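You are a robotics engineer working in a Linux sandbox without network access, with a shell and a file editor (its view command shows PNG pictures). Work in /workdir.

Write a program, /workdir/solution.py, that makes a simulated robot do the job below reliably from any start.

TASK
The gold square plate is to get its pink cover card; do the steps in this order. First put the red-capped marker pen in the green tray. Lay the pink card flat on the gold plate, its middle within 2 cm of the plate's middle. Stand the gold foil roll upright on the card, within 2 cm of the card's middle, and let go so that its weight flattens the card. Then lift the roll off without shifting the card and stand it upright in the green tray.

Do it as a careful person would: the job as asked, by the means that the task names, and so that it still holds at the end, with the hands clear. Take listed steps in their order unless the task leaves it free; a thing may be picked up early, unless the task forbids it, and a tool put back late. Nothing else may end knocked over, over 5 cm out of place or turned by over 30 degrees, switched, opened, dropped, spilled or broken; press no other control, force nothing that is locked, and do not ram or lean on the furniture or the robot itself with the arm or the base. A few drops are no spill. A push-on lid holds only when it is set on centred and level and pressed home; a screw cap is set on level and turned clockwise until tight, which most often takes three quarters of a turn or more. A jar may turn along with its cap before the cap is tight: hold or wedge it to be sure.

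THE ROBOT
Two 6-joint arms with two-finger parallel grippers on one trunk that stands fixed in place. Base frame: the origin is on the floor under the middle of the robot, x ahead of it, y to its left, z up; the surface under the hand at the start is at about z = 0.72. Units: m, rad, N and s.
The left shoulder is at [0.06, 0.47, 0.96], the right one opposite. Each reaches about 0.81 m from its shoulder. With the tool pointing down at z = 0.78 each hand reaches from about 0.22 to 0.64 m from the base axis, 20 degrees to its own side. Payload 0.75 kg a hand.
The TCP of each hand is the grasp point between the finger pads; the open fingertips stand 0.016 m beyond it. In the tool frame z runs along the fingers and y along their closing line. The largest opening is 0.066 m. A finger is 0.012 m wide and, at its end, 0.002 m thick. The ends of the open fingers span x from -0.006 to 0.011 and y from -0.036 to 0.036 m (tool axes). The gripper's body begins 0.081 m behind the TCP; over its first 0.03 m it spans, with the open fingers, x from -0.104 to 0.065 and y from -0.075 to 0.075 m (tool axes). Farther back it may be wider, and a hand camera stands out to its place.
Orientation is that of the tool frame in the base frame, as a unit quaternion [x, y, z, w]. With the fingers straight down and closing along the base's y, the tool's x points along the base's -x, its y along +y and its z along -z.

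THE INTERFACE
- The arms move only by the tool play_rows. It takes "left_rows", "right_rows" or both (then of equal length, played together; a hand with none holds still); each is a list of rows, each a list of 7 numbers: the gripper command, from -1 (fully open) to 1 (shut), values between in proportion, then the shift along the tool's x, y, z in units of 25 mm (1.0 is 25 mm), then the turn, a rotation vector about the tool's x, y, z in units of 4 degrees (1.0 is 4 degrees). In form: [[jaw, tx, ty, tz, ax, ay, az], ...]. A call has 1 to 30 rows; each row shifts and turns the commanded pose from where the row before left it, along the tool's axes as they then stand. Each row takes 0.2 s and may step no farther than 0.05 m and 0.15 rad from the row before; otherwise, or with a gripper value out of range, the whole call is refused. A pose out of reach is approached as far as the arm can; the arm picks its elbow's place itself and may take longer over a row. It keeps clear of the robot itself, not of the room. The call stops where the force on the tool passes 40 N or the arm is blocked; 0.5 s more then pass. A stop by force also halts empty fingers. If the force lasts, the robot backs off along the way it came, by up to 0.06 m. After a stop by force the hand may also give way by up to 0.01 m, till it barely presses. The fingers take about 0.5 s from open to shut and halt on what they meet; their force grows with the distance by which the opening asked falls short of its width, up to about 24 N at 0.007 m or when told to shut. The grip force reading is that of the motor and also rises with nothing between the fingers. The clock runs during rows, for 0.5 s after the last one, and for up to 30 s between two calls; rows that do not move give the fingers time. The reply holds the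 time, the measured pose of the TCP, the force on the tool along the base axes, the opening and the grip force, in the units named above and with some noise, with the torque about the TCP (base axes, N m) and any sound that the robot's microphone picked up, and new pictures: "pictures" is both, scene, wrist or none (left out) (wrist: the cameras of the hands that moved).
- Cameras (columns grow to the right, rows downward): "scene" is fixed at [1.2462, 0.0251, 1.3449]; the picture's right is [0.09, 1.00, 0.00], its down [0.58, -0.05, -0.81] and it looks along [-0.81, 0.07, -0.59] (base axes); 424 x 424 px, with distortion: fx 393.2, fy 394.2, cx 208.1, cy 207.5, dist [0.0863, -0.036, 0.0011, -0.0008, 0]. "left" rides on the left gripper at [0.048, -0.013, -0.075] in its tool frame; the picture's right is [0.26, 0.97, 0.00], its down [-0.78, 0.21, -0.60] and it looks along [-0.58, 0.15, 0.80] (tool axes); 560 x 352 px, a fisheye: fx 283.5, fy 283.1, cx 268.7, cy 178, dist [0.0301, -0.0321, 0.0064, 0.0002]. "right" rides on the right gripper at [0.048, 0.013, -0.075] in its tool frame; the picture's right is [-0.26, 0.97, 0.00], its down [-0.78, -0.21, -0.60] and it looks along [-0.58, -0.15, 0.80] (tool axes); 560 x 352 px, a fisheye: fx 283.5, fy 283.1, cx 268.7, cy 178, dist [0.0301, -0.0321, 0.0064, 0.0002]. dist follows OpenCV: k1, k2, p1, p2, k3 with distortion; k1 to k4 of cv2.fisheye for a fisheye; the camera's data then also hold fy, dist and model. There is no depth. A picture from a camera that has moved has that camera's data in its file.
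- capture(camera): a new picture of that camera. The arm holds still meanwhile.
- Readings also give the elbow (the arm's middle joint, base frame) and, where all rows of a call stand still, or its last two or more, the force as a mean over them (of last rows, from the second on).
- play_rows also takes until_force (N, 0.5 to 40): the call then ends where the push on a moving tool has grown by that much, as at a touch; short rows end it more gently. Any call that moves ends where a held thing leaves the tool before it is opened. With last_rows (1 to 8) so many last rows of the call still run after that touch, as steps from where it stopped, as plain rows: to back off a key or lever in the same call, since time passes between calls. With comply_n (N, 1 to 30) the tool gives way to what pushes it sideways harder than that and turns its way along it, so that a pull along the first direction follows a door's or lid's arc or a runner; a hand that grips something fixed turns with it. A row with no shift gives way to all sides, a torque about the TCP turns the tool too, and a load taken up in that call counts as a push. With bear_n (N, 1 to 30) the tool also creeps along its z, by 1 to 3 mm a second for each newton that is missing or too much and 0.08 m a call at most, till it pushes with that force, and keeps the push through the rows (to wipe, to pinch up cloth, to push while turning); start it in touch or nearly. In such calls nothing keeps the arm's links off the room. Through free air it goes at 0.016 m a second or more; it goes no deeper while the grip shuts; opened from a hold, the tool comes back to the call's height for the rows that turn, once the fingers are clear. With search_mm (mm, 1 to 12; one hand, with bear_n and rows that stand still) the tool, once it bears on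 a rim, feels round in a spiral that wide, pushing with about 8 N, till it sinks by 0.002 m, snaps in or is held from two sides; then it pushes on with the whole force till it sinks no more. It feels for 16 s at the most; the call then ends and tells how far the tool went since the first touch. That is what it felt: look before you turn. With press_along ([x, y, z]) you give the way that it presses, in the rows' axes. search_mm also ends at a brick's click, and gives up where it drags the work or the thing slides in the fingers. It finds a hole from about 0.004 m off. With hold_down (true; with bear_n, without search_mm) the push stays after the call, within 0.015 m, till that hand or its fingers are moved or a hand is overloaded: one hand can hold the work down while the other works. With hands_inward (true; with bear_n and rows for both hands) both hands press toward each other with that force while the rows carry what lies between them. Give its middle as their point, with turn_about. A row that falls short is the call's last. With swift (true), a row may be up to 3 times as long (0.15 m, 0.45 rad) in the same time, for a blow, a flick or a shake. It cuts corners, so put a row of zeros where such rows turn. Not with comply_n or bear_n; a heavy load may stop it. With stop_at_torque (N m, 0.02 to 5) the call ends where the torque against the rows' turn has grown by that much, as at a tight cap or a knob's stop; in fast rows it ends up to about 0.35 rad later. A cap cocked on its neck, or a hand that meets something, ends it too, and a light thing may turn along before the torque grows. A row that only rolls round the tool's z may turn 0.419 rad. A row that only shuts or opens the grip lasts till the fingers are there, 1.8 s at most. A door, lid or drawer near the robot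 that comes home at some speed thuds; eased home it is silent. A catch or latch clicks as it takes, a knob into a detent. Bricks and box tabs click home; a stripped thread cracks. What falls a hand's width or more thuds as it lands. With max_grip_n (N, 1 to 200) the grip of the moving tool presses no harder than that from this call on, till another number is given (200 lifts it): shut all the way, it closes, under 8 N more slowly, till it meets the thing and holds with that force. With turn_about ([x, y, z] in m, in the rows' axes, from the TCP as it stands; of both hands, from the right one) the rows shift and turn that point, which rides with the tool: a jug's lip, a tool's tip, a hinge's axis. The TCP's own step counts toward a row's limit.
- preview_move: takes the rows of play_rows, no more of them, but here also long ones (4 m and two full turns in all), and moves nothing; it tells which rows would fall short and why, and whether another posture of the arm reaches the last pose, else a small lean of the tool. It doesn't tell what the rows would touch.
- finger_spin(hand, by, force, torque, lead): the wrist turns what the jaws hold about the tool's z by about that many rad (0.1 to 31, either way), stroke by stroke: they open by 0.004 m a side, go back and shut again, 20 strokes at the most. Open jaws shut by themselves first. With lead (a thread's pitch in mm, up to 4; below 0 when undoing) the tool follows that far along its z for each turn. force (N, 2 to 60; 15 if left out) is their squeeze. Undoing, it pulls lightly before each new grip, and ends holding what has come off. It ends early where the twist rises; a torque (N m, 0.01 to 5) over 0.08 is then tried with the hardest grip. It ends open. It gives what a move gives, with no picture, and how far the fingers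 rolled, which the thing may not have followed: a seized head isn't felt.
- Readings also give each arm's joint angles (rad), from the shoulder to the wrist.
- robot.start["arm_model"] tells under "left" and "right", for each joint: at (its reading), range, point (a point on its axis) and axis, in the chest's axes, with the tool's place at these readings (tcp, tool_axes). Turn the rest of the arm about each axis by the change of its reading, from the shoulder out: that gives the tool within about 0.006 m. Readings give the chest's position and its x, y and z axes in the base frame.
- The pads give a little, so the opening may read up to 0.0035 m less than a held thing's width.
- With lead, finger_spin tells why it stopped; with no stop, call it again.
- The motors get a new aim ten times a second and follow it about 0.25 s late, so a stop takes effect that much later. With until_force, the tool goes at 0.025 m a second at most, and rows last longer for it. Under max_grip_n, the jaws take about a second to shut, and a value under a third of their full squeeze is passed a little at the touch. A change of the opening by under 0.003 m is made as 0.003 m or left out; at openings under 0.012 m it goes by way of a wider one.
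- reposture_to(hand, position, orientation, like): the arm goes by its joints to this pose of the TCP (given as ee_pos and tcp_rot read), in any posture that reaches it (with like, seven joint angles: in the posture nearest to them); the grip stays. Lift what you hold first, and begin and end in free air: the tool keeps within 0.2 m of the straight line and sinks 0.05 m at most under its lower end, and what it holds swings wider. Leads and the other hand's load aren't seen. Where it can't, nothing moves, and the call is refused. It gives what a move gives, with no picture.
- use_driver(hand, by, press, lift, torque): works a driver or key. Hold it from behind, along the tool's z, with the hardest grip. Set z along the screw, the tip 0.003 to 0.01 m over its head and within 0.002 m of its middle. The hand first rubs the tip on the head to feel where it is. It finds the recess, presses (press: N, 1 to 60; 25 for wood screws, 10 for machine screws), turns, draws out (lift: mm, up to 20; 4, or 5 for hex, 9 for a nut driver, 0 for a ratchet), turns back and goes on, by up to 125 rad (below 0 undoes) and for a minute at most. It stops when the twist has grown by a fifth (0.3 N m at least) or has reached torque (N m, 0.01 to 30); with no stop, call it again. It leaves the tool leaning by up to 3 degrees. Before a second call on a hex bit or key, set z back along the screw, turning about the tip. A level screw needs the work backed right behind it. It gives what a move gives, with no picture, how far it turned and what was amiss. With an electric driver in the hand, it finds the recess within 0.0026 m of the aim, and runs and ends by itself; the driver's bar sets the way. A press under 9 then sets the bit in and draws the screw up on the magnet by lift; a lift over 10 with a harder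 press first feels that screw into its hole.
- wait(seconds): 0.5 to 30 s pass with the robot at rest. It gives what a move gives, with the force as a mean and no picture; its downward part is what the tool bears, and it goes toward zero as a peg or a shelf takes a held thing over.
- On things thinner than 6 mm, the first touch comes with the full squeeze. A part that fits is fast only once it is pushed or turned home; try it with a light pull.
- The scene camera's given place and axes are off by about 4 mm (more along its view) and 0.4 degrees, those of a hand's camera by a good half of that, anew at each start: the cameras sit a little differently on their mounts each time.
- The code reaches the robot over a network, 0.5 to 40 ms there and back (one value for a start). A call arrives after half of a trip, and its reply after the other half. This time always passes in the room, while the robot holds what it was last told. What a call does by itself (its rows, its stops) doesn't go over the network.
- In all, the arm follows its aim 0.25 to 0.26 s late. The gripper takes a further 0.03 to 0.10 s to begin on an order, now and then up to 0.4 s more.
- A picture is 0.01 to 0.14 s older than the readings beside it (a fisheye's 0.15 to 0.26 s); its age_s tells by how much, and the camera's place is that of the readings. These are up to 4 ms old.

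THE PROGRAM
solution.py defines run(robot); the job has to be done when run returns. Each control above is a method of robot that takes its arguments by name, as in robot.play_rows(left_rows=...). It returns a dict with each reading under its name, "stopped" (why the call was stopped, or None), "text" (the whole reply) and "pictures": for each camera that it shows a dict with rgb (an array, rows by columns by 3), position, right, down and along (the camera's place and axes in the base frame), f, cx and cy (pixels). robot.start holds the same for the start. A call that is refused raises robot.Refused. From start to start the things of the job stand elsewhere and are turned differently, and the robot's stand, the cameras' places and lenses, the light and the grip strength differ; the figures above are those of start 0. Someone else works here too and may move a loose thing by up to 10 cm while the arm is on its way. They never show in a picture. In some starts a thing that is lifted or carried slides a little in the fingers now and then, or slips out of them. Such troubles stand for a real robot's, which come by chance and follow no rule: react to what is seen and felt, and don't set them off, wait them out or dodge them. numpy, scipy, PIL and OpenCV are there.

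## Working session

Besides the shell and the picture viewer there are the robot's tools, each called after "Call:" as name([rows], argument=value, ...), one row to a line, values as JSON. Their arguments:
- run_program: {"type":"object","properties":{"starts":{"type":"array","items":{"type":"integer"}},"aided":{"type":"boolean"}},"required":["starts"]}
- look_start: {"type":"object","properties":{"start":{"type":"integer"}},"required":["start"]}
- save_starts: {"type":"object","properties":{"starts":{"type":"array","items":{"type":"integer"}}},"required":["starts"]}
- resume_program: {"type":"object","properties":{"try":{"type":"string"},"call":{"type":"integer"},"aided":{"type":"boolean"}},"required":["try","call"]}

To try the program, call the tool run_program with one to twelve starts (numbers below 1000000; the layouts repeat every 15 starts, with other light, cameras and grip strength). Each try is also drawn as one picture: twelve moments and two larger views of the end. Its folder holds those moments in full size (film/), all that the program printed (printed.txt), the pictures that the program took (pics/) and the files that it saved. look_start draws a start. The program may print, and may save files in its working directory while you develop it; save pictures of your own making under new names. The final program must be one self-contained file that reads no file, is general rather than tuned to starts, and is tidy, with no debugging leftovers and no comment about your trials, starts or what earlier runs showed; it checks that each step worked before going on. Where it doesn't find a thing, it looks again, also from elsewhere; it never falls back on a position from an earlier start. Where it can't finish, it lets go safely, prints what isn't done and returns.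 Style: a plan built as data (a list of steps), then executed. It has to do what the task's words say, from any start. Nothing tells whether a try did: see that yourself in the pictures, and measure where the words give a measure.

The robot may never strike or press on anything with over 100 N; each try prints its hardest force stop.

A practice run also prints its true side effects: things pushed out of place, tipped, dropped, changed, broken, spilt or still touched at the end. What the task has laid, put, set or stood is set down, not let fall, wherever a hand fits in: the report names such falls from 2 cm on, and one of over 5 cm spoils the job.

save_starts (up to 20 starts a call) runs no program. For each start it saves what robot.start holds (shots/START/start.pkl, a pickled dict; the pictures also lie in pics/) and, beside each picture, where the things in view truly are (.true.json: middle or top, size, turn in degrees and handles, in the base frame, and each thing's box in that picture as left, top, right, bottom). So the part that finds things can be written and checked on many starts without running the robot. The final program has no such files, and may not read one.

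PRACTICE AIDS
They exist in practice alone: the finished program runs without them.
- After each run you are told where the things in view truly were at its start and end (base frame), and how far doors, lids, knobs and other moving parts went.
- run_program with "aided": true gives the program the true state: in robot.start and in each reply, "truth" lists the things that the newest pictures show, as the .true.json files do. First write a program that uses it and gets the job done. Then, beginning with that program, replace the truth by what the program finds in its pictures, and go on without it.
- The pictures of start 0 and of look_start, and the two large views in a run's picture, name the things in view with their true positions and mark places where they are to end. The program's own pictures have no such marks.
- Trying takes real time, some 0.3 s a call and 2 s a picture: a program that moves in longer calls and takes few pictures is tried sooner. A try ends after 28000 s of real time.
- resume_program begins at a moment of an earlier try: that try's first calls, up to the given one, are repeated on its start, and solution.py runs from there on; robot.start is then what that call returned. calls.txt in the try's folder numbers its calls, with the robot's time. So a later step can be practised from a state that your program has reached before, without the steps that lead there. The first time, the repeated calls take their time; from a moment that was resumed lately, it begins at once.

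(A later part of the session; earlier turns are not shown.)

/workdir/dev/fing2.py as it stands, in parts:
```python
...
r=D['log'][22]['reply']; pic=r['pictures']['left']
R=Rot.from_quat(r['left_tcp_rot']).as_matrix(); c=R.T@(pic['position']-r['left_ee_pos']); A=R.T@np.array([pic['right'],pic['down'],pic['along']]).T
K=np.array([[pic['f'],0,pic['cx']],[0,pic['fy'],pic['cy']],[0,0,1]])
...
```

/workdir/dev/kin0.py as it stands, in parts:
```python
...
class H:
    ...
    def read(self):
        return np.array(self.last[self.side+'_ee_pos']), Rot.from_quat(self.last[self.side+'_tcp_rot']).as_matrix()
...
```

```bash
mkdir -p /workdir/src && cd /workdir && cat > src/a_geometry.py <<'E'
"""Cover the gold plate with the pink card, press it with the foil roll, and tidy pen and roll into the tray.

The scene camera keeps a model of where the things are. Before each grip and each release the hand's
own camera finds where the fingers truly are in that model. The job itself is PLAN, at the end.
"""
import itertools
from collections import namedtuple
from functools import partial

import cv2
import numpy as np
from scipy.spatial.transform import Rotation

# ---------------------------------------------------------------- geometry

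TABLE = 0.72
UP = np.array([0.0, 0.0, 1.0])
deg = np.radians


class Trouble(Exception):
    """A step did not go as it should; the robot looks again and tries anew."""


class Pose:
    """A place p and a rotation matrix R."""

    def __init__(self, p=(0, 0, 0), R=np.eye(3)):
        self.p, self.R = np.array(p, float), np.array(R, float)

    def __matmul__(self, other):
        return Pose(self.p + self.R @ other.p, self.R @ other.R)

    def inv(self):
        return Pose(-self.R.T @ self.p, self.R.T)

    def place(self, points):
        return points @ self.R.T + self.p

    def local(self, points):
        return (points - self.p) @ self.R

    def moved(self, shift, turn=None):
        """Shifted, and turned about its own origin, both along the outer axes."""
        return Pose(self.p + shift, self.R if turn is None else rotation(turn) @ self.R)

    def offset(self, other):
        """The shift and the turn that take the other pose to this one."""
        return self.p - other.p, rotvec(self.R @ other.R.T)

    @property
    def yaw(self):
        return bearing(self.R[:, 0])


def rotation(vector):
    return cv2.Rodrigues(np.array(vector, float))[0]


def rotvec(R):
    return Rotation.from_matrix(R).as_rotvec()


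def rot_y(angle):
    c, s = np.cos(angle), np.sin(angle)
    return np.array([[c, 0, s], [0, 1, 0], [-s, 0, c]])


def rot_z(angle):
    c, s = np.cos(angle), np.sin(angle)
    return np.array([[c, -s, 0], [s, c, 0], [0, 0, 1]])


def pointing(heading, dip, roll=0.0):
    """Tool axes: fingers toward the heading, dipped below level; at roll 0 they close level, camera below."""
    return rot_z(heading) @ rot_y(np.pi / 2 + dip) @ rot_z(roll)


def level(angle):
    return np.array([np.cos(angle), np.sin(angle), 0.0])


def bearing(vector):
    return np.arctan2(vector[1], vector[0])


def unit(vectors):
    return vectors / np.maximum(np.linalg.norm(vectors, axis=-1, keepdims=True), 1e-12)


def apart(a, b):
    """Distance between two points as seen from above."""
    return float(np.hypot(a[0] - b[0], a[1] - b[1]))


def block(xs, ys, zs):
    return np.array(list(itertools.product(xs, ys, zs)), float)


def rounded(length, width, corner, z):
    """Points round a level rectangle with round corners."""
    angles = np.concatenate([np.linspace(k, k + 1, 4) * np.pi / 2 for k in range(4)])
    signs = np.repeat([[1, 1], [-1, 1], [-1, -1], [1, -1]], 4, axis=0)
    xy = signs * [length / 2 - corner, width / 2 - corner] + corner * np.c_[np.cos(angles), np.sin(angles)]
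    return np.c_[xy, np.full(len(xy), z)]


def turned(profile, sides=24):
    """Points on a body turned about z, from (z, radius) pairs."""
    angles = np.arange(sides) * 2 * np.pi / sides
    return np.vstack([np.c_[r * np.cos(angles), r * np.sin(angles), np.full(sides, z)] for z, r in profile])


# ---------------------------------------------------------------- the things

GREY, PINK, GOLD, GREEN, RED, WHITE = range(6)

# half: half of the size; parts: convex pieces with their colours; yaws: the turns that look different.
Shape = namedtuple('Shape', 'half parts yaws saturation')
SHAPES = {
    'tray': Shape(np.array([0.120, 0.085, 0.0175]),
                  [(GREEN, np.vstack([rounded(0.240, 0.170, 0.012, 0.0175), rounded(0.240, 0.170, 0.012, 0.013),
                                      rounded(0.222, 0.152, 0.008, -0.0175)]))],
                  deg([0, 45, 90, 135]), (0.2, 1.0)),
    'card': Shape(np.array([0.0635, 0.038, 0.001]),
                  [(PINK, block((-0.0635, 0.0635), (-0.038, 0.038), (-0.0008, 0.0008)))],
                  deg([0, 45, 90, 135]), (0.1, 1.0)),
    'roll': Shape(np.array([0.028, 0.028, 0.0415]),
                  [(GOLD, turned([(-0.0405, 0.028), (0.0405, 0.028)]))],
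                  deg([0]), (0.56, 1.0)),
    'plate': Shape(np.array([0.043, 0.043, 0.0045]),
                   [(GOLD, np.vstack([rounded(0.086, 0.086, 0.004, -0.0045), rounded(0.086, 0.086, 0.004, 0.002),
                                      rounded(0.082, 0.082, 0.003, 0.0045)]))],
                   deg([0, 30, 60]), (0.1, 0.62)),
    'pen': Shape(np.array([0.0675, 0.009, 0.009]),
                 [(colour, turned(profile, 12)[:, [2, 0, 1]]) for colour, profile in (
                     (RED, [(0.0165, 0.009), (0.062, 0.0085), (0.0675, 0.006)]),
                     (RED, [(-0.0675, 0.007), (-0.0615, 0.008)]),
                     (WHITE, [(-0.0615, 0.008), (0.0145, 0.008)]))],
                 deg(range(0, 360, 45)), (0.0, 1.0)),
}
BODY = {name: np.vstack([points for _, points in shape.parts]) for name, shape in SHAPES.items()}
TRAY_FLOOR = TABLE + 0.003
TRAY_INSIDE = np.array([0.106, 0.071])


def span(name, pose):
    """The heights of a thing's lowest and highest points."""
    reach = SHAPES[name].half @ np.abs(pose.R[2])
    if name in ('roll', 'pen'):
        heights = pose.place(BODY[name])[:, 2]
        reach = np.ptp(heights) / 2
    return pose.p[2] - reach, pose.p[2] + reach


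def gap(name, pose, points):
    """Distance of points from a thing; below zero inside it. The tray is hollow."""
    local, half = pose.local(points), SHAPES[name].half
    beyond = np.abs(local) - half
    if name == 'roll':
        beyond = np.c_[np.hypot(local[:, 0], local[:, 1]) - half[0], beyond[:, 2]]
    if name == 'tray':
        inner = (TRAY_INSIDE - np.abs(local[:, :2])).min(1)
        beyond = np.where((inner > 0)[:, None], np.c_[inner, -np.ones(len(inner)), beyond[:, 2]], beyond)
    return np.linalg.norm(np.maximum(beyond, 0), axis=1) + np.minimum(beyond.max(1), 0)


def in_tray(things, points, margin=0.0):
    return bool((np.abs(things['tray'].local(np.atleast_2d(points))[:, :2]) < TRAY_INSIDE - margin).all())


def support(name, spot, things):
    """The height of what bears a thing whose middle is over that spot."""
    height = TABLE
    bearers = {'card': ('plate', 'roll'), 'roll': ('plate', 'card'), 'pen': ('plate', 'card')}.get(name, ())
    for other in bearers:
        if other in things and (other != 'card' or things[other].p[2] < TABLE + 0.03):
            if gap(other, things[other], np.array([[*spot[:2], things[other].p[2]]]))[0] < 0:
                height = max(height, span(other, things[other])[1])
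    if bearers and 'tray' in things and in_tray(things, spot):
        height = max(height, TRAY_FLOOR)
    return height


# ---------------------------------------------------------------- the hand's shape, in the tool frame

OPEN = 0.066
FINGER = np.array([[0.006, 0.0, 0.016], [-0.004, 0.0, 0.016], [0.006, 0.002, 0.016], [-0.004, 0.002, 0.016],
                   [0.020, 0.005, -0.036], [0.020, 0.023, -0.036], [-0.027, 0.006, -0.052], [-0.020, 0.024, -0.052]])
KNUCKLE = np.vstack([block((0.028, -0.010), (0.005, 0.025), (-0.042, -0.056)),
                     block((0.016, -0.030), (0.005, 0.030), (-0.056, -0.081))])
HAND_BODY = [block((-0.028, 0.028), (-0.075, -0.04, 0.0, 0.04, 0.075), (-0.081, -0.111)),
             block((0.030, 0.068), (-0.03, 0.0, 0.03), (-0.075, -0.115)),
             block((-0.060, -0.104), (-0.025, 0.025), (-0.081, -0.130)),
             block((-0.038, 0.038), (-0.038, 0.038), (-0.12, -0.16, -0.20, -0.23))]
# Straight edges of an open finger, by which a hand's camera finds how it sits on its mount.
FINGER_EDGES = np.array([[[-3.6, 33.1, 20.4], [-22.0, 37.8, -34.0]], [[6.0, 34.8, 21.7], [15.0, 50.8, -20.5]],
                         [[6.7, 32.8, 20.7], [-1.9, 32.5, 19.5]], [[1.0, 34.0, 0.5], [-12.0, 37.2, -37.5]],
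                         [[1.0, 34.0, 0.5], [7.5, 36.8, -29.0]]]) / 1000


def finger_parts(opening):
    return [(part + [0, opening / 2, 0]) * [1, side, 1] for side in (1, -1) for part in (FINGER, KNUCKLE)]


E
cat > src/b_vision.py <<'E'
# ---------------------------------------------------------------- pictures

def sample(image, uv):
    """The image's values at sub-pixel places given as (rows, columns, 2)."""
    return cv2.remap(image, uv.astype(np.float32), None, cv2.INTER_LINEAR, borderMode=cv2.BORDER_REPLICATE)


def grown(mask, pixels):
    disc = cv2.getStructuringElement(cv2.MORPH_ELLIPSE, (2 * pixels + 1, 2 * pixels + 1))
    return cv2.dilate(mask.astype(np.uint8), disc) > 0


def in_work_area(points):
    return (points[..., 0] > 0.1) & (points[..., 0] < 0.95) & (np.abs(points[..., 1]) < 1.0)


class Lens:
    """Turns pixels into rays of the camera's own frame, and back."""

    def __init__(self, picture):
        self.fisheye = picture['model'] == 'fisheye'
        self.f, self.dist = picture['f'], np.array(picture['dist'], float)
        self.K = np.array([[self.f, 0, picture['cx']], [0, picture['fy'], picture['cy']], [0, 0, 1]])
        self.shape = picture['rgb'].shape[:2]

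    def rays(self, uv):
        undistort = cv2.fisheye.undistortPoints if self.fisheye else cv2.undistortPoints
        xy = undistort(np.array(uv, float).reshape(-1, 1, 2), self.K, self.dist)[:, 0]
        return unit(np.c_[xy, np.ones(len(xy))])

    def pixels(self, points):
        k, off_axis = self.dist, np.maximum(np.hypot(points[:, 0], points[:, 1]), 1e-9)
        angle = np.arctan2(off_axis, points[:, 2])
        if self.fisheye:
            a2 = np.minimum(angle, 1.3) ** 2
            xy = points[:, :2] * (angle * (1 + a2 * np.polyval(k[3::-1], a2)) / off_axis)[:, None]
        else:
            xy = points[:, :2] * (np.tan(np.minimum(angle, 1.3)) / off_axis)[:, None]
            x, y = np.clip(xy, -0.8, 0.8).T
            r2 = x * x + y * y
            xy = xy * (1 + k[0] * r2 + k[1] * r2 ** 2)[:, None] + np.c_[
                2 * k[2] * x * y + k[3] * (r2 + 2 * x * x), k[2] * (r2 + 2 * y * y) + 2 * k[3] * x * y]
        return xy @ self.K[:2, :2] + self.K[:2, 2]


def silhouette(points):
    """The corners, in order, of a convex body's outline as seen from the origin."""
    directions = unit(points)
    pole = unit(directions.mean(0))
    for _ in range(20):
        lean = directions @ pole
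        if lean.min() > 0.1:
            break
        pole = unit(pole + 0.2 * directions[lean.argmin()])
    across = unit(np.cross(pole, [0.6, 0.8, 0.01]))
    flat = directions @ np.c_[across, np.cross(pole, across)] / np.maximum(directions @ pole, 0.02)[:, None]
    return points[cv2.convexHull(flat.astype(np.float32), returnPoints=False)[:, 0]]


def picture_pose(picture):
    return Pose(picture['position'], np.array([picture['right'], picture['down'], picture['along']]).T)


Outline = namedtuple('Outline', 'rays normals beside')


class View:
    """A picture sorted into the things' colours. A hand's view has a mount: its pose in the tool frame."""

    def __init__(self, picture, camera, blockers, mount=None):
        self.lens, self.camera, self.mount = Lens(picture), camera, mount
        rows, columns = np.indices(self.lens.shape)
        self.hidden = grown(self.mask(blockers, camera), 5)
        self.hidden[[0, 1, -2, -1]] = self.hidden[:, [0, 1, -2, -1]] = True
        if self.lens.fisheye:
            self.hidden |= np.hypot(columns - picture['cx'], rows - picture['cy']) > 1.07 * self.lens.f
        rgb = cv2.GaussianBlur(picture['rgb'].astype(np.float32), (0, 0), 0.7)
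        self.rgb = rgb / self.table_colour(rgb, np.c_[columns[::8, ::8].ravel(), rows[::8, ::8].ravel()])
        self.labels, self.saturation = self.sort_colours()
        self.outlines = {colour: self.trace(colour) for colour in (PINK, GOLD, GREEN, RED, WHITE)}

    def mask(self, bodies, camera):
        """The pixels that convex bodies cover."""
        mask = np.zeros(self.lens.shape, np.uint8)
        for body in bodies:
            corners = silhouette(camera.local(body))
            edges = np.linspace(corners, np.roll(corners, -1, 0), 6, endpoint=False, axis=1).reshape(-1, 3)
            if (unit(edges)[:, 2] > 0.3).any():
                cv2.fillPoly(mask, [np.round(self.lens.pixels(edges) * 8).astype(np.int32)], 1, shift=3)
        return mask > 0

    def on_plane(self, uv, height):
        """Where pixels meet a level plane; far away for those that look above it."""
        rays = self.lens.rays(uv) @ self.camera.R.T
        return self.camera.p + rays * ((height - self.camera.p[2]) / np.minimum(rays[:, 2], -1e-3))[:, None]

    def table_colour(self, rgb, uv):
        uv = uv[~self.hidden[uv[:, 1], uv[:, 0]]]
        on_table = in_work_area(self.on_plane(uv, TABLE))
        colours = rgb[uv[:, 1], uv[:, 0]] + 1
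        dull = (np.ptp(colours, axis=1) < 0.33 * colours.max(1)) & (colours.max(1) < 200)
        colours = colours[next(keep for keep in (dull & on_table, dull, dull | True) if keep.sum() > 30)]
        brightness = colours.mean(1, keepdims=True)
        return (np.median(colours / brightness, 0) * np.median(brightness)).astype(np.float32)

    def sort_colours(self):
        hue, saturation, value = cv2.split(cv2.cvtColor(self.rgb, cv2.COLOR_RGB2HSV))
        chroma = saturation * value
        labels = np.zeros(self.lens.shape, np.uint8)
        labels[(hue > 295) & (hue <= 343) & (saturation > 0.17) & (chroma > 0.22)] = PINK
        labels[(hue > 17) & (hue < 65) & (saturation > 0.22) & (chroma > 0.20)] = GOLD
        labels[(hue > 100) & (hue < 175) & (saturation > 0.22) & (chroma > 0.10)] = GREEN
        red = ((hue > 343) | (hue < 13)) & (saturation > 0.38) & (chroma > 0.3)
        labels[red & ~grown(labels == PINK, 1) | red & (saturation > 0.5)] = RED
        if self.mount is None:
            around = cv2.morphologyEx(value, cv2.MORPH_OPEN, np.ones((19, 19)))
            white = (labels == GREY) & (saturation < 0.25) & (value > 1.55 * around) & (value > 1.4)
            _, blobs = cv2.connectedComponents(white.astype(np.uint8))
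            labels[white & np.isin(blobs, blobs[grown(labels == RED, 3)])] = WHITE
        for colour in (PINK, GOLD, GREEN, RED, WHITE):
            _, blobs, stats, _ = cv2.connectedComponentsWithStats((labels == colour).astype(np.uint8))
            labels[(labels == colour) & (stats[blobs, cv2.CC_STAT_AREA] < 8)] = GREY
        return labels, saturation

    def trace(self, colour):
        """Sub-pixel points along the outer edges of a colour, with their normals and what lies beside them."""
        mask = (self.labels == colour).astype(np.uint8)
        contours, _ = cv2.findContours(mask, cv2.RETR_EXTERNAL, cv2.CHAIN_APPROX_NONE)
        points = np.vstack([c[::1 + len(c) // 150, 0] for c in contours] + [np.zeros((0, 2), int)])
        points = points[~self.hidden[points[:, 1], points[:, 0]]]
        if len(points) == 0:
            return Outline(np.zeros((0, 3)), np.zeros((0, 3)), np.zeros(0, int))
        cv2.drawContours(mask, contours, -1, 1, -1)
        soft = cv2.GaussianBlur(mask.astype(np.float32), (0, 0), 1.8)
        normals = -unit(np.stack([cv2.Sobel(soft, -1, *d)[points[:, 1], points[:, 0]] for d in ((1, 0), (0, 1))], 1))
        line = points[:, None] + normals[:, None] * np.arange(-2.0, 3.01, 0.5)[:, None]
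        profile = sample(self.rgb, line)
        if colour != WHITE:
            profile = profile - 0.8 * profile.mean(2, keepdims=True)
        step = profile[:, 0] - profile[:, -1]
        share = np.einsum('nkc,nc->nk', profile - profile[:, -1:], step) / ((step ** 2).sum(1)[:, None] + 1e-9)
        edge = points + normals * (0.5 * np.clip(share, 0, 1).sum(1) - 2.25)[:, None]
        outside = np.clip(np.round(line[:, -1]).astype(int), 0, np.array(self.lens.shape[::-1]) - 1)
        rays = self.lens.rays(edge)
        tangents = self.lens.rays(edge + normals[:, ::-1] * [-1, 1]) - rays
        return Outline(rays, unit(np.cross(tangents, rays)), self.labels[outside[:, 1], outside[:, 0]])

    def seen_from(self, poses):
        return self.camera if self.mount is None or 'hand' not in poses else poses['hand'] @ self.mount

    def colours_before(self, name, poses):
        """The colours of those things that would cover this one where they overlap in the picture."""
        eye, own = self.seen_from(poses).p, poses[name]
        colours = []
        for other in set(poses) & set(SHAPES) - {name}:
            pose = poses[other]
            nearer = np.linalg.norm(pose.p - eye) < np.linalg.norm(own.p - eye)
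            if pose.p[2] > span(name, own)[1] or (nearer and own.p[2] < span(other, pose)[1]):
                colours += [colour for colour, _ in SHAPES[other].parts]
        return [colour for colour in colours if colour != SHAPES[name].parts[0][0]]

    def evidence(self, name, poses):
        """The share of a thing that should be in sight, and how well the picture bears it out (up to 1)."""
        camera, pose = self.seen_from(poses), poses[name]
        parts = [(colour, pose.place(points)) for colour, points in SHAPES[name].parts if colour != WHITE
                 or self.mount is None]
        inside = self.mask([points for _, points in parts], camera)
        if inside.sum() < 20:
            return 0.0, 0.0
        coloured = np.isin(self.labels, [colour for colour, _ in parts])
        covered = self.hidden | grown(np.isin(self.labels, self.colours_before(name, poses)), 1)
        core = inside & ~grown(~inside, 1) & ~covered
        if core.sum() < 15:
            return 0.0, 0.0
        twin = {'roll': 'plate', 'plate': 'roll'}.get(name)
        if twin in poses:
            covered = covered | grown(self.mask([poses[twin].place(BODY[twin])], camera), 3)
        ring = grown(inside, 5) & ~grown(inside, 2) & ~covered
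        match = coloured[core].mean() - 2 * (coloured[ring].mean() if ring.any() else 0.0)
        lowest, highest = SHAPES[name].saturation
        if (core & coloured).any() and not lowest <= np.median(self.saturation[core & coloured]) <= highest:
            match -= 0.3
        corners = self.lens.pixels(camera.local(np.vstack([points for _, points in parts])))
        framed = ((corners >= 0) & (corners < self.lens.shape[::-1])).all(1).mean()
        return max(framed, 0.2) * core.sum() / (inside & ~grown(~inside, 1)).sum(), match


def finger_contrast(picture, mount):
    """How sharp the picture is across the open fingers' edges, for each trial shift of the camera's mount."""
    lens = Lens(picture)
    ends = np.vstack([FINGER_EDGES, FINGER_EDGES * [1, -1, 1]])
    counts = np.ceil(np.linalg.norm(ends[:, 1] - ends[:, 0], axis=1) / 0.003).astype(int) + 3
    points = np.vstack([np.linspace(a, b, n + 2)[1:-1] for (a, b), n in zip(ends, counts)])
    along = np.repeat(unit(ends[:, 1] - ends[:, 0]), counts, axis=0)
    uv = lens.pixels(mount.local(points))
    normals = unit(lens.pixels(mount.local(points + 0.001 * along)) - uv)[:, ::-1] * [-1, 1]
    slopes = np.stack([((lens.pixels(mount.local(points - 0.001 * axis)) - uv) * normals).sum(1) / 0.001
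                       for axis in np.eye(3)], 1)
    grey = np.log(cv2.GaussianBlur(picture['rgb'].astype(np.float32).mean(2), (0, 0), 1.0) + 12)
    steps = np.arange(-60, 60.1, 0.5)
    profile = sample(grey, uv[:, None] + normals[:, None] * steps[:, None])
    sharpness = np.sqrt(np.abs(np.gradient(profile, axis=1)) + 0.004)
    index = np.clip(np.round((MOUNT_SHIFTS @ slopes.T - steps[0]) * 2).astype(int), 0, len(steps) - 1)
    return sharpness[np.arange(len(points)), index].mean(1)


MOUNT_SHIFTS = block(*[np.arange(-0.007, 0.0071, 0.0005)] * 3)


# ---------------------------------------------------------------- fitting the model to pictures

def slack(shift, lift, tilt, turn):
    """How far a pose may be off: sideways and upward in m, tilted and turned in degrees."""
    return np.array([shift, shift, lift, deg(tilt), deg(tilt), deg(turn)])


def match_outline(view, camera, body, outline, scale):
    """For outline points: their miss in pixels from a convex body's outline, its normal there and its point."""
    corners = silhouette(camera.local(body))
    following = np.roll(corners, -1, 0)
    normals = unit(np.cross(corners, following))
    normals *= -np.sign((normals @ corners.mean(0)).sum())
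    misses = view.lens.f * outline.rays @ normals.T
    agreement = outline.normals @ normals.T
    edge = (misses - 6 * scale * (1 - agreement)).argmax(1)
    each = np.arange(len(edge))
    a, b, normal = corners[edge], following[edge], normals[edge]
    side = np.cross(outline.rays, normal)
    from_a, from_b = (a * side).sum(1), (b * side).sum(1)
    point = a + (b - a) * np.clip(from_a / (from_a - from_b + 1e-12), 0, 1)[:, None]
    miss = misses[each, edge]
    distance = np.maximum(np.abs(miss), misses.max(1)) + np.where(agreement[each, edge] < 0.75, 1e3, 0)
    return miss, distance, normal @ camera.R.T, camera.place(point)


def fit(views, poses, slacks, held=None, scales=(24, 16, 10, 6, 4, 3, 2, 1.5, 1.5, 1.5)):
    """Move the poses named in slacks, 'hand' among them, till the things' outlines lie on the pictures' edges.

    The held thing rides with the hand, and its slack is along the hand's axes.
    """
    prior, poses = poses, dict(poses)
    columns = {name: slice(6 * i, 6 * i + 6) for i, name in enumerate(slacks)}
    names = [name for name in poses if name in SHAPES]
    pieces = [(view, colour, [(name, points, ~np.isin(outline.beside, view.colours_before(name, poses)))
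                              for name in names for tint, points in SHAPES[name].parts if tint == colour])
              for view in views for colour, outline in view.outlines.items() if len(outline.rays)]
    pieces = [(view, colour, parts) for view, colour, parts in pieces
              if any(name in slacks for name, _, _ in parts) or (parts and view.mount and 'hand' in slacks)]
    for scale in scales:
        normal_matrix, gradient = np.zeros((6 * len(slacks),) * 2), np.zeros(6 * len(slacks))
        for name, spread in slacks.items():
            expected, axes = prior[name], np.eye(3)
            if name == held:
                expected, axes = poses['hand'] @ prior['hand'].inv() @ expected, poses['hand'].R
            weight = np.kron(np.eye(2), axes.T) / spread[:, None]
            normal_matrix[columns[name], columns[name]] = weight.T @ weight
            gradient[columns[name]] = weight.T @ weight @ np.concatenate(poses[name].offset(expected))
        for view, colour, parts in pieces:
            camera, width = view.seen_from(poses), scale if view.mount else max(scale / 3, 1.0)
            matches = [match_outline(view, camera, poses[name].place(points), view.outlines[colour], width)
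                       for name, points, _ in parts]
            owner = np.argmin([distance for _, distance, _, _ in matches], 0)
            for i, ((name, _, usable), (miss, distance, normal, point)) in enumerate(zip(parts, matches)):
                weight = np.where((owner == i) & usable, np.maximum(1 - (distance / (2.5 * width)) ** 2, 0) ** 2, 0)
                weight *= min(1.0, 60 / (weight.sum() + 1e-9)) / max(1.0, width / 2) ** 2
                push = -view.lens.f * normal / np.linalg.norm(point - camera.p, axis=1)[:, None]
                jacobian = np.zeros((len(miss), len(gradient)))
                for mover, share in ((name, 1), ('hand', (name == held) - (view.mount is not None))):
                    if mover in slacks:
                        jacobian[:, columns[mover]] = share * np.c_[push, np.cross(point - poses[mover].p, push)]
                normal_matrix += jacobian.T @ (jacobian * weight[:, None])
                gradient += jacobian.T @ (miss * weight)
        step, hand = -np.linalg.solve(normal_matrix, gradient), poses.get('hand')
        for name in slacks:
            poses[name] = poses[name].moved(step[columns[name]][:3], step[columns[name]][3:])
        if held and 'hand' in slacks:
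            poses[held] = poses['hand'] @ hand.inv() @ poses[held]
    return poses


def rested(view, name, pose, things, height=None):
    """Fit a thing that rests on something, from a guess; returns its pose, share in sight and match."""
    for scales in ((30, 20, 12, 8, 5, 3, 3), (6, 4, 3, 3)):
        floor = support(name, pose.p, things) if height is None else height
        pose = pose.moved((floor - span(name, pose)[0]) * UP)
        pose = fit([view], {**things, name: pose}, {name: slack(0.05, 1e-5, 0.01, 60)}, scales=scales)[name]
    return (pose, *view.evidence(name, {**things, name: pose}))


def search(view, name, things):
    """Look all over a picture for a thing, in each way that it can rest; returns its pose or None."""
    others = {other: pose for other, pose in things.items() if other != name}
    shape = SHAPES[name]
    attitudes = [rot_z(yaw) for yaw in shape.yaws]
    if name == 'roll':
        attitudes += [rot_z(yaw) @ rot_y(np.pi / 2) for yaw in deg([0, 45, 90, 135])]
    heights = [None, TABLE + 2 * SHAPES['roll'].half[2]] if name == 'card' else [None]
    mask = view.labels == shape.parts[0][0]
    blobs = [mask]
    if shape.parts[0][0] == GOLD:
        blobs.append(mask & (view.saturation > shape.saturation[0]) & (view.saturation < shape.saturation[1]))
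    seeds = []
    for blob in blobs:
        _, _, stats, centres = cv2.connectedComponentsWithStats(blob.astype(np.uint8))
        for area, centre in zip(stats[1:, cv2.CC_STAT_AREA], centres[1:]):
            spot = view.on_plane(centre, TABLE + shape.half[2])[0]
            size = area * (np.linalg.norm(spot - view.camera.p) / view.lens.f) ** 2
            if in_work_area(spot) and size > 0.15 * shape.half[0] * shape.half[1] and all(
                    np.hypot(*(centre - seed)) > 3 for _, seed in seeds):
                seeds.append((size, centre))
    best, best_score = None, 0.0
    for (_, centre), height, R in itertools.product(sorted(seeds, key=lambda s: -s[0])[:6], heights, attitudes):
        spot = view.on_plane(centre, (height or TABLE) + shape.half[2])[0]
        pose, share, match = rested(view, name, Pose(spot - (0.042 * R[:, 0] if name == 'pen' else 0), R), others,
                                    height)
        score = match + 0.2 * share + 0.05 * (pose.R[2, 2] > 0.9)
        if share > 0.2 and match > 0.6 and score > best_score:
            best, best_score = pose, score
    return best


E
cat > dev/t_scene.py <<'E'
import sys, pickle, json, time
exec(open('src/a_geometry.py').read()+open('src/b_vision.py').read())
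np.set_printoptions(linewidth=200, suppress=True, precision=1)
N={'tray':'tray','card':'lot card','roll':'foil roll','plate':'blanking plate','pen':'marker pen'}
for s in range(int(sys.argv[1]),int(sys.argv[2])):
    st=pickle.load(open(f'shots/{s}/start.pkl','rb')); pic=st['pictures']['scene']
    T={t['name']:t for t in json.load(open(f'shots/{s}/pics/000_scene.true.json'))['things']}
    t0=time.time(); v=View(pic,picture_pose(pic),[]); things={}; out=''
    for n in ('tray','card','plate','pen','roll'):
        p=search(v,n,things)
        if p is None: out+=f' | {n} NONE'; continue
        things[n]=p
    errs={n:(p.p-T[N[n]]['centre'])*1000 for n,p in things.items()}
    m=np.median([e for e in errs.values()],0)
    for n,p in things.items():
        per={'tray':180,'card':180,'plate':90,'pen':360,'roll':1e-9}[n]
        sh,ma=v.evidence(n,things); e=errs[n]-m
        out+=f" | {n} {e[0]:4.1f} {e[1]:4.1f} {e[2]:2.0f} {(np.degrees(p.yaw)-T[N[n]]['yaw']+per/2)%per-per/2:3.0f}d {sh:.2f} {ma:.2f}"
    print(s,f'{time.time()-t0:.1f}s',m[:2],out)
E
python3 dev/t_scene.py 0 20
```

```text
0 0.5s [5.6 4.8]  | tray  5.6  0.2  1  -1d 1.00 0.68 | card -1.5 -0.7  0  -0d 1.00 1.00 | plate  0.0  0.0  0   0d 1.00 1.00 | pen  3.1 -3.4 -0   0d 1.00 0.97 | roll -2.5  0.1 -1   0d 0.48 0.97
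1 0.5s [-3.7 12.4]  | tray NONE | card  0.7  1.6  0   0d 1.00 1.00 | plate -0.9 -0.8  0  -0d 1.00 1.00 | pen -0.7 -4.1 -0  -1d 1.00 0.98 | roll  0.9  0.8 -1  -0d 0.48 0.96
2 0.5s [0.1 8.1]  | tray NONE | card  0.1  0.2  0  -0d 1.00 1.00 | plate  1.5 -2.3  0  -0d 1.00 1.00 | pen -1.0 -0.2 -0  -1d 1.00 0.96 | roll -0.1  1.6 -1   0d 0.55 0.98
3 0.6s [ 3.9 -0.1]  | tray  4.9  2.2  1  -0d 1.00 0.87 | card -0.7  0.2  0   1d 1.00 0.99 | plate  0.0  0.0  0   1d 0.90 0.99 | pen  2.4 -0.7 -0  -1d 1.00 0.96 | roll -1.2 -0.7 -1  -0d 0.41 0.98
4 0.4s [0.1 9.1]  | tray  5.3  0.0  1   0d 1.00 0.99 | card -2.7 -0.2  0   1d 1.00 0.99 | plate  0.0 -1.0  0  -0d 1.00 0.79 | pen  0.1  1.6 -0  -1d 1.00 0.98 | roll -3.1  0.8 -1  -0d 0.39 0.95
5 0.4s [-9.6 15. ]  | tray NONE | card -0.2  2.8  0  -1d 1.00 1.00 | plate  0.6 -2.8  1   0d 1.00 1.00 | pen -0.3 -5.0 -0  -1d 1.00 0.98 | roll  0.2  2.9 -1  -0d 0.38 0.95
6 0.4s [ 7.6 -5.2]  | tray  3.7 -0.3  1   0d 1.00 0.60 | card -0.7 -0.9  0  -0d 1.00 1.00 | plate  0.0  0.6  0  -0d 1.00 1.00 | pen  2.2  0.0 -0  -1d 1.00 0.96 | roll -1.0  0.7 -1   0d 0.34 0.98
7 0.5s [-4.5  2.3]  | tray NONE | card  1.3 -0.1  0  -0d 1.00 1.00 | plate -0.5  0.1  0  -1d 1.00 1.00 | pen -0.3 -0.5 -0  -1d 1.00 0.95 | roll  0.3  0.3 -1   0d 0.39 0.97
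8 0.5s [ 3.2 -3.1]  | tray  6.2  0.6  1   0d 1.00 0.78 | card -2.6 -0.9  0   0d 1.00 1.00 | plate  0.3  0.0  0   0d 1.00 1.00 | pen  0.0 -3.1 -0   0d 1.00 0.95 | roll -3.9  0.6 -1   0d 0.44 0.97
9 0.5s [12.   7.6]  | tray NONE | card -0.6  0.1  0   0d 1.00 0.99 | plate  0.6 -0.1  1   1d 0.54 0.94 | pen  3.6 -0.9 -0  -0d 1.00 0.97 | roll -1.1  0.9 -1  -0d 0.46 0.97
10 0.5s [-3.6 -3.5]  | tray NONE | card -0.9 -1.2  0   0d 1.00 0.99 | plate  0.9 -0.3  1   0d 1.00 1.00 | pen  3.4  4.0 -0   1d 1.00 0.97 | roll -2.1  0.3 -1   0d 0.37 0.95
11 0.6s [-3.   3.5]  | tray NONE | card -0.5  1.1  0   1d 1.00 0.99 | plate  0.2 -1.1  1  -1d 1.00 1.00 | pen  0.1 -3.3 -0   0d 1.00 0.97 | roll -0.1  2.4 -1   0d 0.49 0.96
12 0.5s [ 2.7 -0.7]  | tray NONE | card -0.1 -1.1  0  -0d 1.00 0.98 | plate  0.7 -0.2  1  -0d 1.00 1.00 | pen -0.1  0.2 -0  -0d 1.00 0.97 | roll  0.1  0.9 -1   0d 0.55 0.97
13 0.4s [0.8 3.3]  | tray NONE | card  0.2  1.2  0   0d 1.00 0.99 | plate -1.4 -0.7  0  -0d 1.00 1.00 | pen -0.2 -1.5 -0   0d 1.00 1.00 | roll  0.4  0.7 -1   0d 0.39 0.94
14 0.4s [-4.4  7.1]  | tray NONE | card  0.0  1.2  0  -0d 1.00 1.00 | plate  0.2 -1.3  0  -0d 1.00 1.00 | pen -1.5 -1.2 -0  -1d 1.00 0.97 | roll -0.0  1.5 -1   0d 0.21 0.92
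15 0.4s [ 9.4 -3.6]  | tray  2.3  5.6  1  -0d 1.00 0.97 | card -3.5 -0.4  0   0d 1.00 1.00 | plate  0.0  2.4  1   0d 1.00 0.76 | pen  4.1 -0.7 -0   0d 1.00 0.96 | roll -4.6  0.0 -1  -0d 0.37 0.96
16 0.4s [-2.4 11.4]  | tray NONE | card -0.1  1.4  0   1d 1.00 1.00 | plate  0.1 -1.4  1   0d 1.00 1.00 | pen  1.6 -4.9 -0  -1d 1.00 0.98 | roll -0.1  1.4 -1  -0d 0.56 0.97
17 0.4s [-2.  -6.6]  | tray NONE | card  0.0 -1.0  0  -0d 1.00 1.00 | plate  0.8 -0.3  1   0d 1.00 1.00 | pen -0.0  0.3 -0  -0d 1.00 0.96 | roll -0.7  0.3 -1  -0d 0.54 0.98
18 0.3s [-1.7 -7.9]  | tray NONE | card -1.6 -0.3  0   1d 1.00 1.00 | plate  0.2  0.3  0   1d 1.00 1.00 | pen  3.6 -1.4 -0   0d 1.00 0.96 | roll -0.2  1.7 -1  -0d 0.45 0.95
19 0.6s [ 1.4 -3.4]  | tray -2.3  4.7  1  -2d 1.00 0.98 | card  0.2 -0.9  0  -0d 1.00 0.99 | plate -0.8  0.0  1  -1d 1.00 0.99 | pen  0.0  2.3 -0  -0d 1.00 0.93 | roll  1.1 -1.4 -1   0d 0.45 0.97
```

```bash
cd /workdir && ls -la . src dev runs && cat src/a_geometry.py
```

```text
.:
total 40
drwxr-xr-x  8 agent agent 4096 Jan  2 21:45 .
drwxr-xr-x 22 root  root  4096 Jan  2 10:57 ..
drwxr-xr-x  2 agent agent 4096 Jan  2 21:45 dev
drwxr-xr-x  2 agent agent 4096 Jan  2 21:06 pics
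drwxr-xr-x  5 agent agent 4096 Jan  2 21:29 runs
drwxr-xr-x 62 agent agent 4096 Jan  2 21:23 shots
-rw-r--r--  1 agent agent 7742 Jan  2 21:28 solution.py
drwxr-xr-x  2 agent agent 4096 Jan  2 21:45 src
drwxr-xr-x  3 agent agent 4096 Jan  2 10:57 start0

dev:
total 48
drwxr-xr-x 2 agent agent 4096 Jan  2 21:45 .
drwxr-xr-x 8 agent agent 4096 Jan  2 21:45 ..
-rw-r--r-- 1 agent agent 5733 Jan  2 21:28 arm1.py
-rw-r--r-- 1 agent agent 2225 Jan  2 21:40 col.py
-rw-r--r-- 1 agent agent 1351 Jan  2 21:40 fing.py
-rw-r--r-- 1 agent agent 2522 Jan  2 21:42 fing2.py
-rw-r--r-- 1 agent agent 3725 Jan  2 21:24 kin0.py
-rw-r--r-- 1 agent agent  777 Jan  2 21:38 mont.py
-rw-r--r-- 1 agent agent 1137 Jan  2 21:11 ov0.py
-rw-r--r-- 1 agent agent 1164 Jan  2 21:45 t_scene.py
-rw-r--r-- 1 agent agent  684 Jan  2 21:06 tools_show.py

runs:
total 20
drwxr-xr-x 5 agent agent 4096 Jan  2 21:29 .
drwxr-xr-x 8 agent agent 4096 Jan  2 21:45 ..
drwxr-xr-x 4 agent agent 4096 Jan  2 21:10 002_start0
drwxr-xr-x 4 agent agent 4096 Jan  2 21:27 005_start0
drwxr-xr-x 4 agent agent 4096 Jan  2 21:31 006_start1

src:
total 40
drwxr-xr-x 2 agent agent  4096 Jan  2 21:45 .
drwxr-xr-x 8 agent agent  4096 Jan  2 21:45 ..
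-rw-r--r-- 1 agent agent  8240 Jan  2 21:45 a_geometry.py
-rw-r--r-- 1 agent agent 18239 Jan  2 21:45 b_vision.py
"""Cover the gold plate with the pink card, press it with the foil roll, and tidy pen and roll into the tray.

The scene camera keeps a model of where the things are. Before each grip and each release the hand's
own camera finds where the fingers truly are in that model. The job itself is PLAN, at the end.
"""
import itertools
from collections import namedtuple
from functools import partial

import cv2
import numpy as np
from scipy.spatial.transform import Rotation

# ---------------------------------------------------------------- geometry

TABLE = 0.72
UP = np.array([0.0, 0.0, 1.0])
deg = np.radians


class Trouble(Exception):
    """A step did not go as it should; the robot looks again and tries anew."""


class Pose:
    """A place p and a rotation matrix R."""

    def __init__(self, p=(0, 0, 0), R=np.eye(3)):
        self.p, self.R = np.array(p, float), np.array(R, float)

    def __matmul__(self, other):
        return Pose(self.p + self.R @ other.p, self.R @ other.R)

    def inv(self):
        return Pose(-self.R.T @ self.p, self.R.T)

    def place(self, points):
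        return points @ self.R.T + self.p

    def local(self, points):
        return (points - self.p) @ self.R

    def moved(self, shift, turn=None):
        """Shifted, and turned about its own origin, both along the outer axes."""
        return Pose(self.p + shift, self.R if turn is None else rotation(turn) @ self.R)

    def offset(self, other):
        """The shift and the turn that take the other pose to this one."""
        return self.p - other.p, rotvec(self.R @ other.R.T)

    @property
    def yaw(self):
        return bearing(self.R[:, 0])


def rotation(vector):
    return cv2.Rodrigues(np.array(vector, float))[0]


def rotvec(R):
    return Rotation.from_matrix(R).as_rotvec()


def rot_y(angle):
    c, s = np.cos(angle), np.sin(angle)
    return np.array([[c, 0, s], [0, 1, 0], [-s, 0, c]])


def rot_z(angle):
    c, s = np.cos(angle), np.sin(angle)
    return np.array([[c, -s, 0], [s, c, 0], [0, 0, 1]])


def pointing(heading, dip, roll=0.0):
    """Tool axes: fingers toward the heading, dipped below level; at roll 0 they close level, camera below."""
    return rot_z(heading) @ rot_y(np.pi / 2 + dip) @ rot_z(roll)


def level(angle):
    return np.array([np.cos(angle), np.sin(angle), 0.0])


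def bearing(vector):
    return np.arctan2(vector[1], vector[0])


def unit(vectors):
    return vectors / np.maximum(np.linalg.norm(vectors, axis=-1, keepdims=True), 1e-12)


def apart(a, b):
    """Distance between two points as seen from above."""
    return float(np.hypot(a[0] - b[0], a[1] - b[1]))


def block(xs, ys, zs):
    return np.array(list(itertools.product(xs, ys, zs)), float)


def rounded(length, width, corner, z):
    """Points round a level rectangle with round corners."""
    angles = np.concatenate([np.linspace(k, k + 1, 4) * np.pi / 2 for k in range(4)])
    signs = np.repeat([[1, 1], [-1, 1], [-1, -1], [1, -1]], 4, axis=0)
    xy = signs * [length / 2 - corner, width / 2 - corner] + corner * np.c_[np.cos(angles), np.sin(angles)]
    return np.c_[xy, np.full(len(xy), z)]


def turned(profile, sides=24):
    """Points on a body turned about z, from (z, radius) pairs."""
    angles = np.arange(sides) * 2 * np.pi / sides
    return np.vstack([np.c_[r * np.cos(angles), r * np.sin(angles), np.full(sides, z)] for z, r in profile])


# ---------------------------------------------------------------- the things

GREY, PINK, GOLD, GREEN, RED, WHITE = range(6)

# half: half of the size; parts: convex pieces with their colours; yaws: the turns that look different.
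Shape = namedtuple('Shape', 'half parts yaws saturation')
SHAPES = {
    'tray': Shape(np.array([0.120, 0.085, 0.0175]),
                  [(GREEN, np.vstack([rounded(0.240, 0.170, 0.012, 0.0175), rounded(0.240, 0.170, 0.012, 0.013),
                                      rounded(0.222, 0.152, 0.008, -0.0175)]))],
                  deg([0, 45, 90, 135]), (0.2, 1.0)),
    'card': Shape(np.array([0.0635, 0.038, 0.001]),
                  [(PINK, block((-0.0635, 0.0635), (-0.038, 0.038), (-0.0008, 0.0008)))],
                  deg([0, 45, 90, 135]), (0.1, 1.0)),
    'roll': Shape(np.array([0.028, 0.028, 0.0415]),
                  [(GOLD, turned([(-0.0405, 0.028), (0.0405, 0.028)]))],
                  deg([0]), (0.56, 1.0)),
    'plate': Shape(np.array([0.043, 0.043, 0.0045]),
                   [(GOLD, np.vstack([rounded(0.086, 0.086, 0.004, -0.0045), rounded(0.086, 0.086, 0.004, 0.002),
                                      rounded(0.082, 0.082, 0.003, 0.0045)]))],
                   deg([0, 30, 60]), (0.1, 0.62)),
    'pen': Shape(np.array([0.0675, 0.009, 0.009]),
                 [(colour, turned(profile, 12)[:, [2, 0, 1]]) for colour, profile in (
                     (RED, [(0.0165, 0.009), (0.062, 0.0085), (0.0675, 0.006)]),
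                     (RED, [(-0.0675, 0.007), (-0.0615, 0.008)]),
                     (WHITE, [(-0.0615, 0.008), (0.0145, 0.008)]))],
                 deg(range(0, 360, 45)), (0.0, 1.0)),
}
BODY = {name: np.vstack([points for _, points in shape.parts]) for name, shape in SHAPES.items()}
TRAY_FLOOR = TABLE + 0.003
TRAY_INSIDE = np.array([0.106, 0.071])


def span(name, pose):
    """The heights of a thing's lowest and highest points."""
    reach = SHAPES[name].half @ np.abs(pose.R[2])
    if name in ('roll', 'pen'):
        heights = pose.place(BODY[name])[:, 2]
        reach = np.ptp(heights) / 2
    return pose.p[2] - reach, pose.p[2] + reach


def gap(name, pose, points):
    """Distance of points from a thing; below zero inside it. The tray is hollow."""
    local, half = pose.local(points), SHAPES[name].half
    beyond = np.abs(local) - half
    if name == 'roll':
        beyond = np.c_[np.hypot(local[:, 0], local[:, 1]) - half[0], beyond[:, 2]]
    if name == 'tray':
        inner = (TRAY_INSIDE - np.abs(local[:, :2])).min(1)
        beyond = np.where((inner > 0)[:, None], np.c_[inner, -np.ones(len(inner)), beyond[:, 2]], beyond)
    return np.linalg.norm(np.maximum(beyond, 0), axis=1) + np.minimum(beyond.max(1), 0)


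def in_tray(things, points, margin=0.0):
    return bool((np.abs(things['tray'].local(np.atleast_2d(points))[:, :2]) < TRAY_INSIDE - margin).all())


def support(name, spot, things):
    """The height of what bears a thing whose middle is over that spot."""
    height = TABLE
    bearers = {'card': ('plate', 'roll'), 'roll': ('plate', 'card'), 'pen': ('plate', 'card')}.get(name, ())
    for other in bearers:
        if other in things and (other != 'card' or things[other].p[2] < TABLE + 0.03):
            if gap(other, things[other], np.array([[*spot[:2], things[other].p[2]]]))[0] < 0:
                height = max(height, span(other, things[other])[1])
    if bearers and 'tray' in things and in_tray(things, spot):
        height = max(height, TRAY_FLOOR)
    return height


# ---------------------------------------------------------------- the hand's shape, in the tool frame

OPEN = 0.066
FINGER = np.array([[0.006, 0.0, 0.016], [-0.004, 0.0, 0.016], [0.006, 0.002, 0.016], [-0.004, 0.002, 0.016],
                   [0.020, 0.005, -0.036], [0.020, 0.023, -0.036], [-0.027, 0.006, -0.052], [-0.020, 0.024, -0.052]])
KNUCKLE = np.vstack([block((0.028, -0.010), (0.005, 0.025), (-0.042, -0.056)),
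                     block((0.016, -0.030), (0.005, 0.030), (-0.056, -0.081))])
HAND_BODY = [block((-0.028, 0.028), (-0.075, -0.04, 0.0, 0.04, 0.075), (-0.081, -0.111)),
             block((0.030, 0.068), (-0.03, 0.0, 0.03), (-0.075, -0.115)),
             block((-0.060, -0.104), (-0.025, 0.025), (-0.081, -0.130)),
             block((-0.038, 0.038), (-0.038, 0.038), (-0.12, -0.16, -0.20, -0.23))]
# Straight edges of an open finger, by which a hand's camera finds how it sits on its mount.
FINGER_EDGES = np.array([[[-3.6, 33.1, 20.4], [-22.0, 37.8, -34.0]], [[6.0, 34.8, 21.7], [15.0, 50.8, -20.5]],
                         [[6.7, 32.8, 20.7], [-1.9, 32.5, 19.5]], [[1.0, 34.0, 0.5], [-12.0, 37.2, -37.5]],
                         [[1.0, 34.0, 0.5], [7.5, 36.8, -29.0]]]) / 1000


def finger_parts(opening):
    return [(part + [0, opening / 2, 0]) * [1, side, 1] for side in (1, -1) for part in (FINGER, KNUCKLE)]
```

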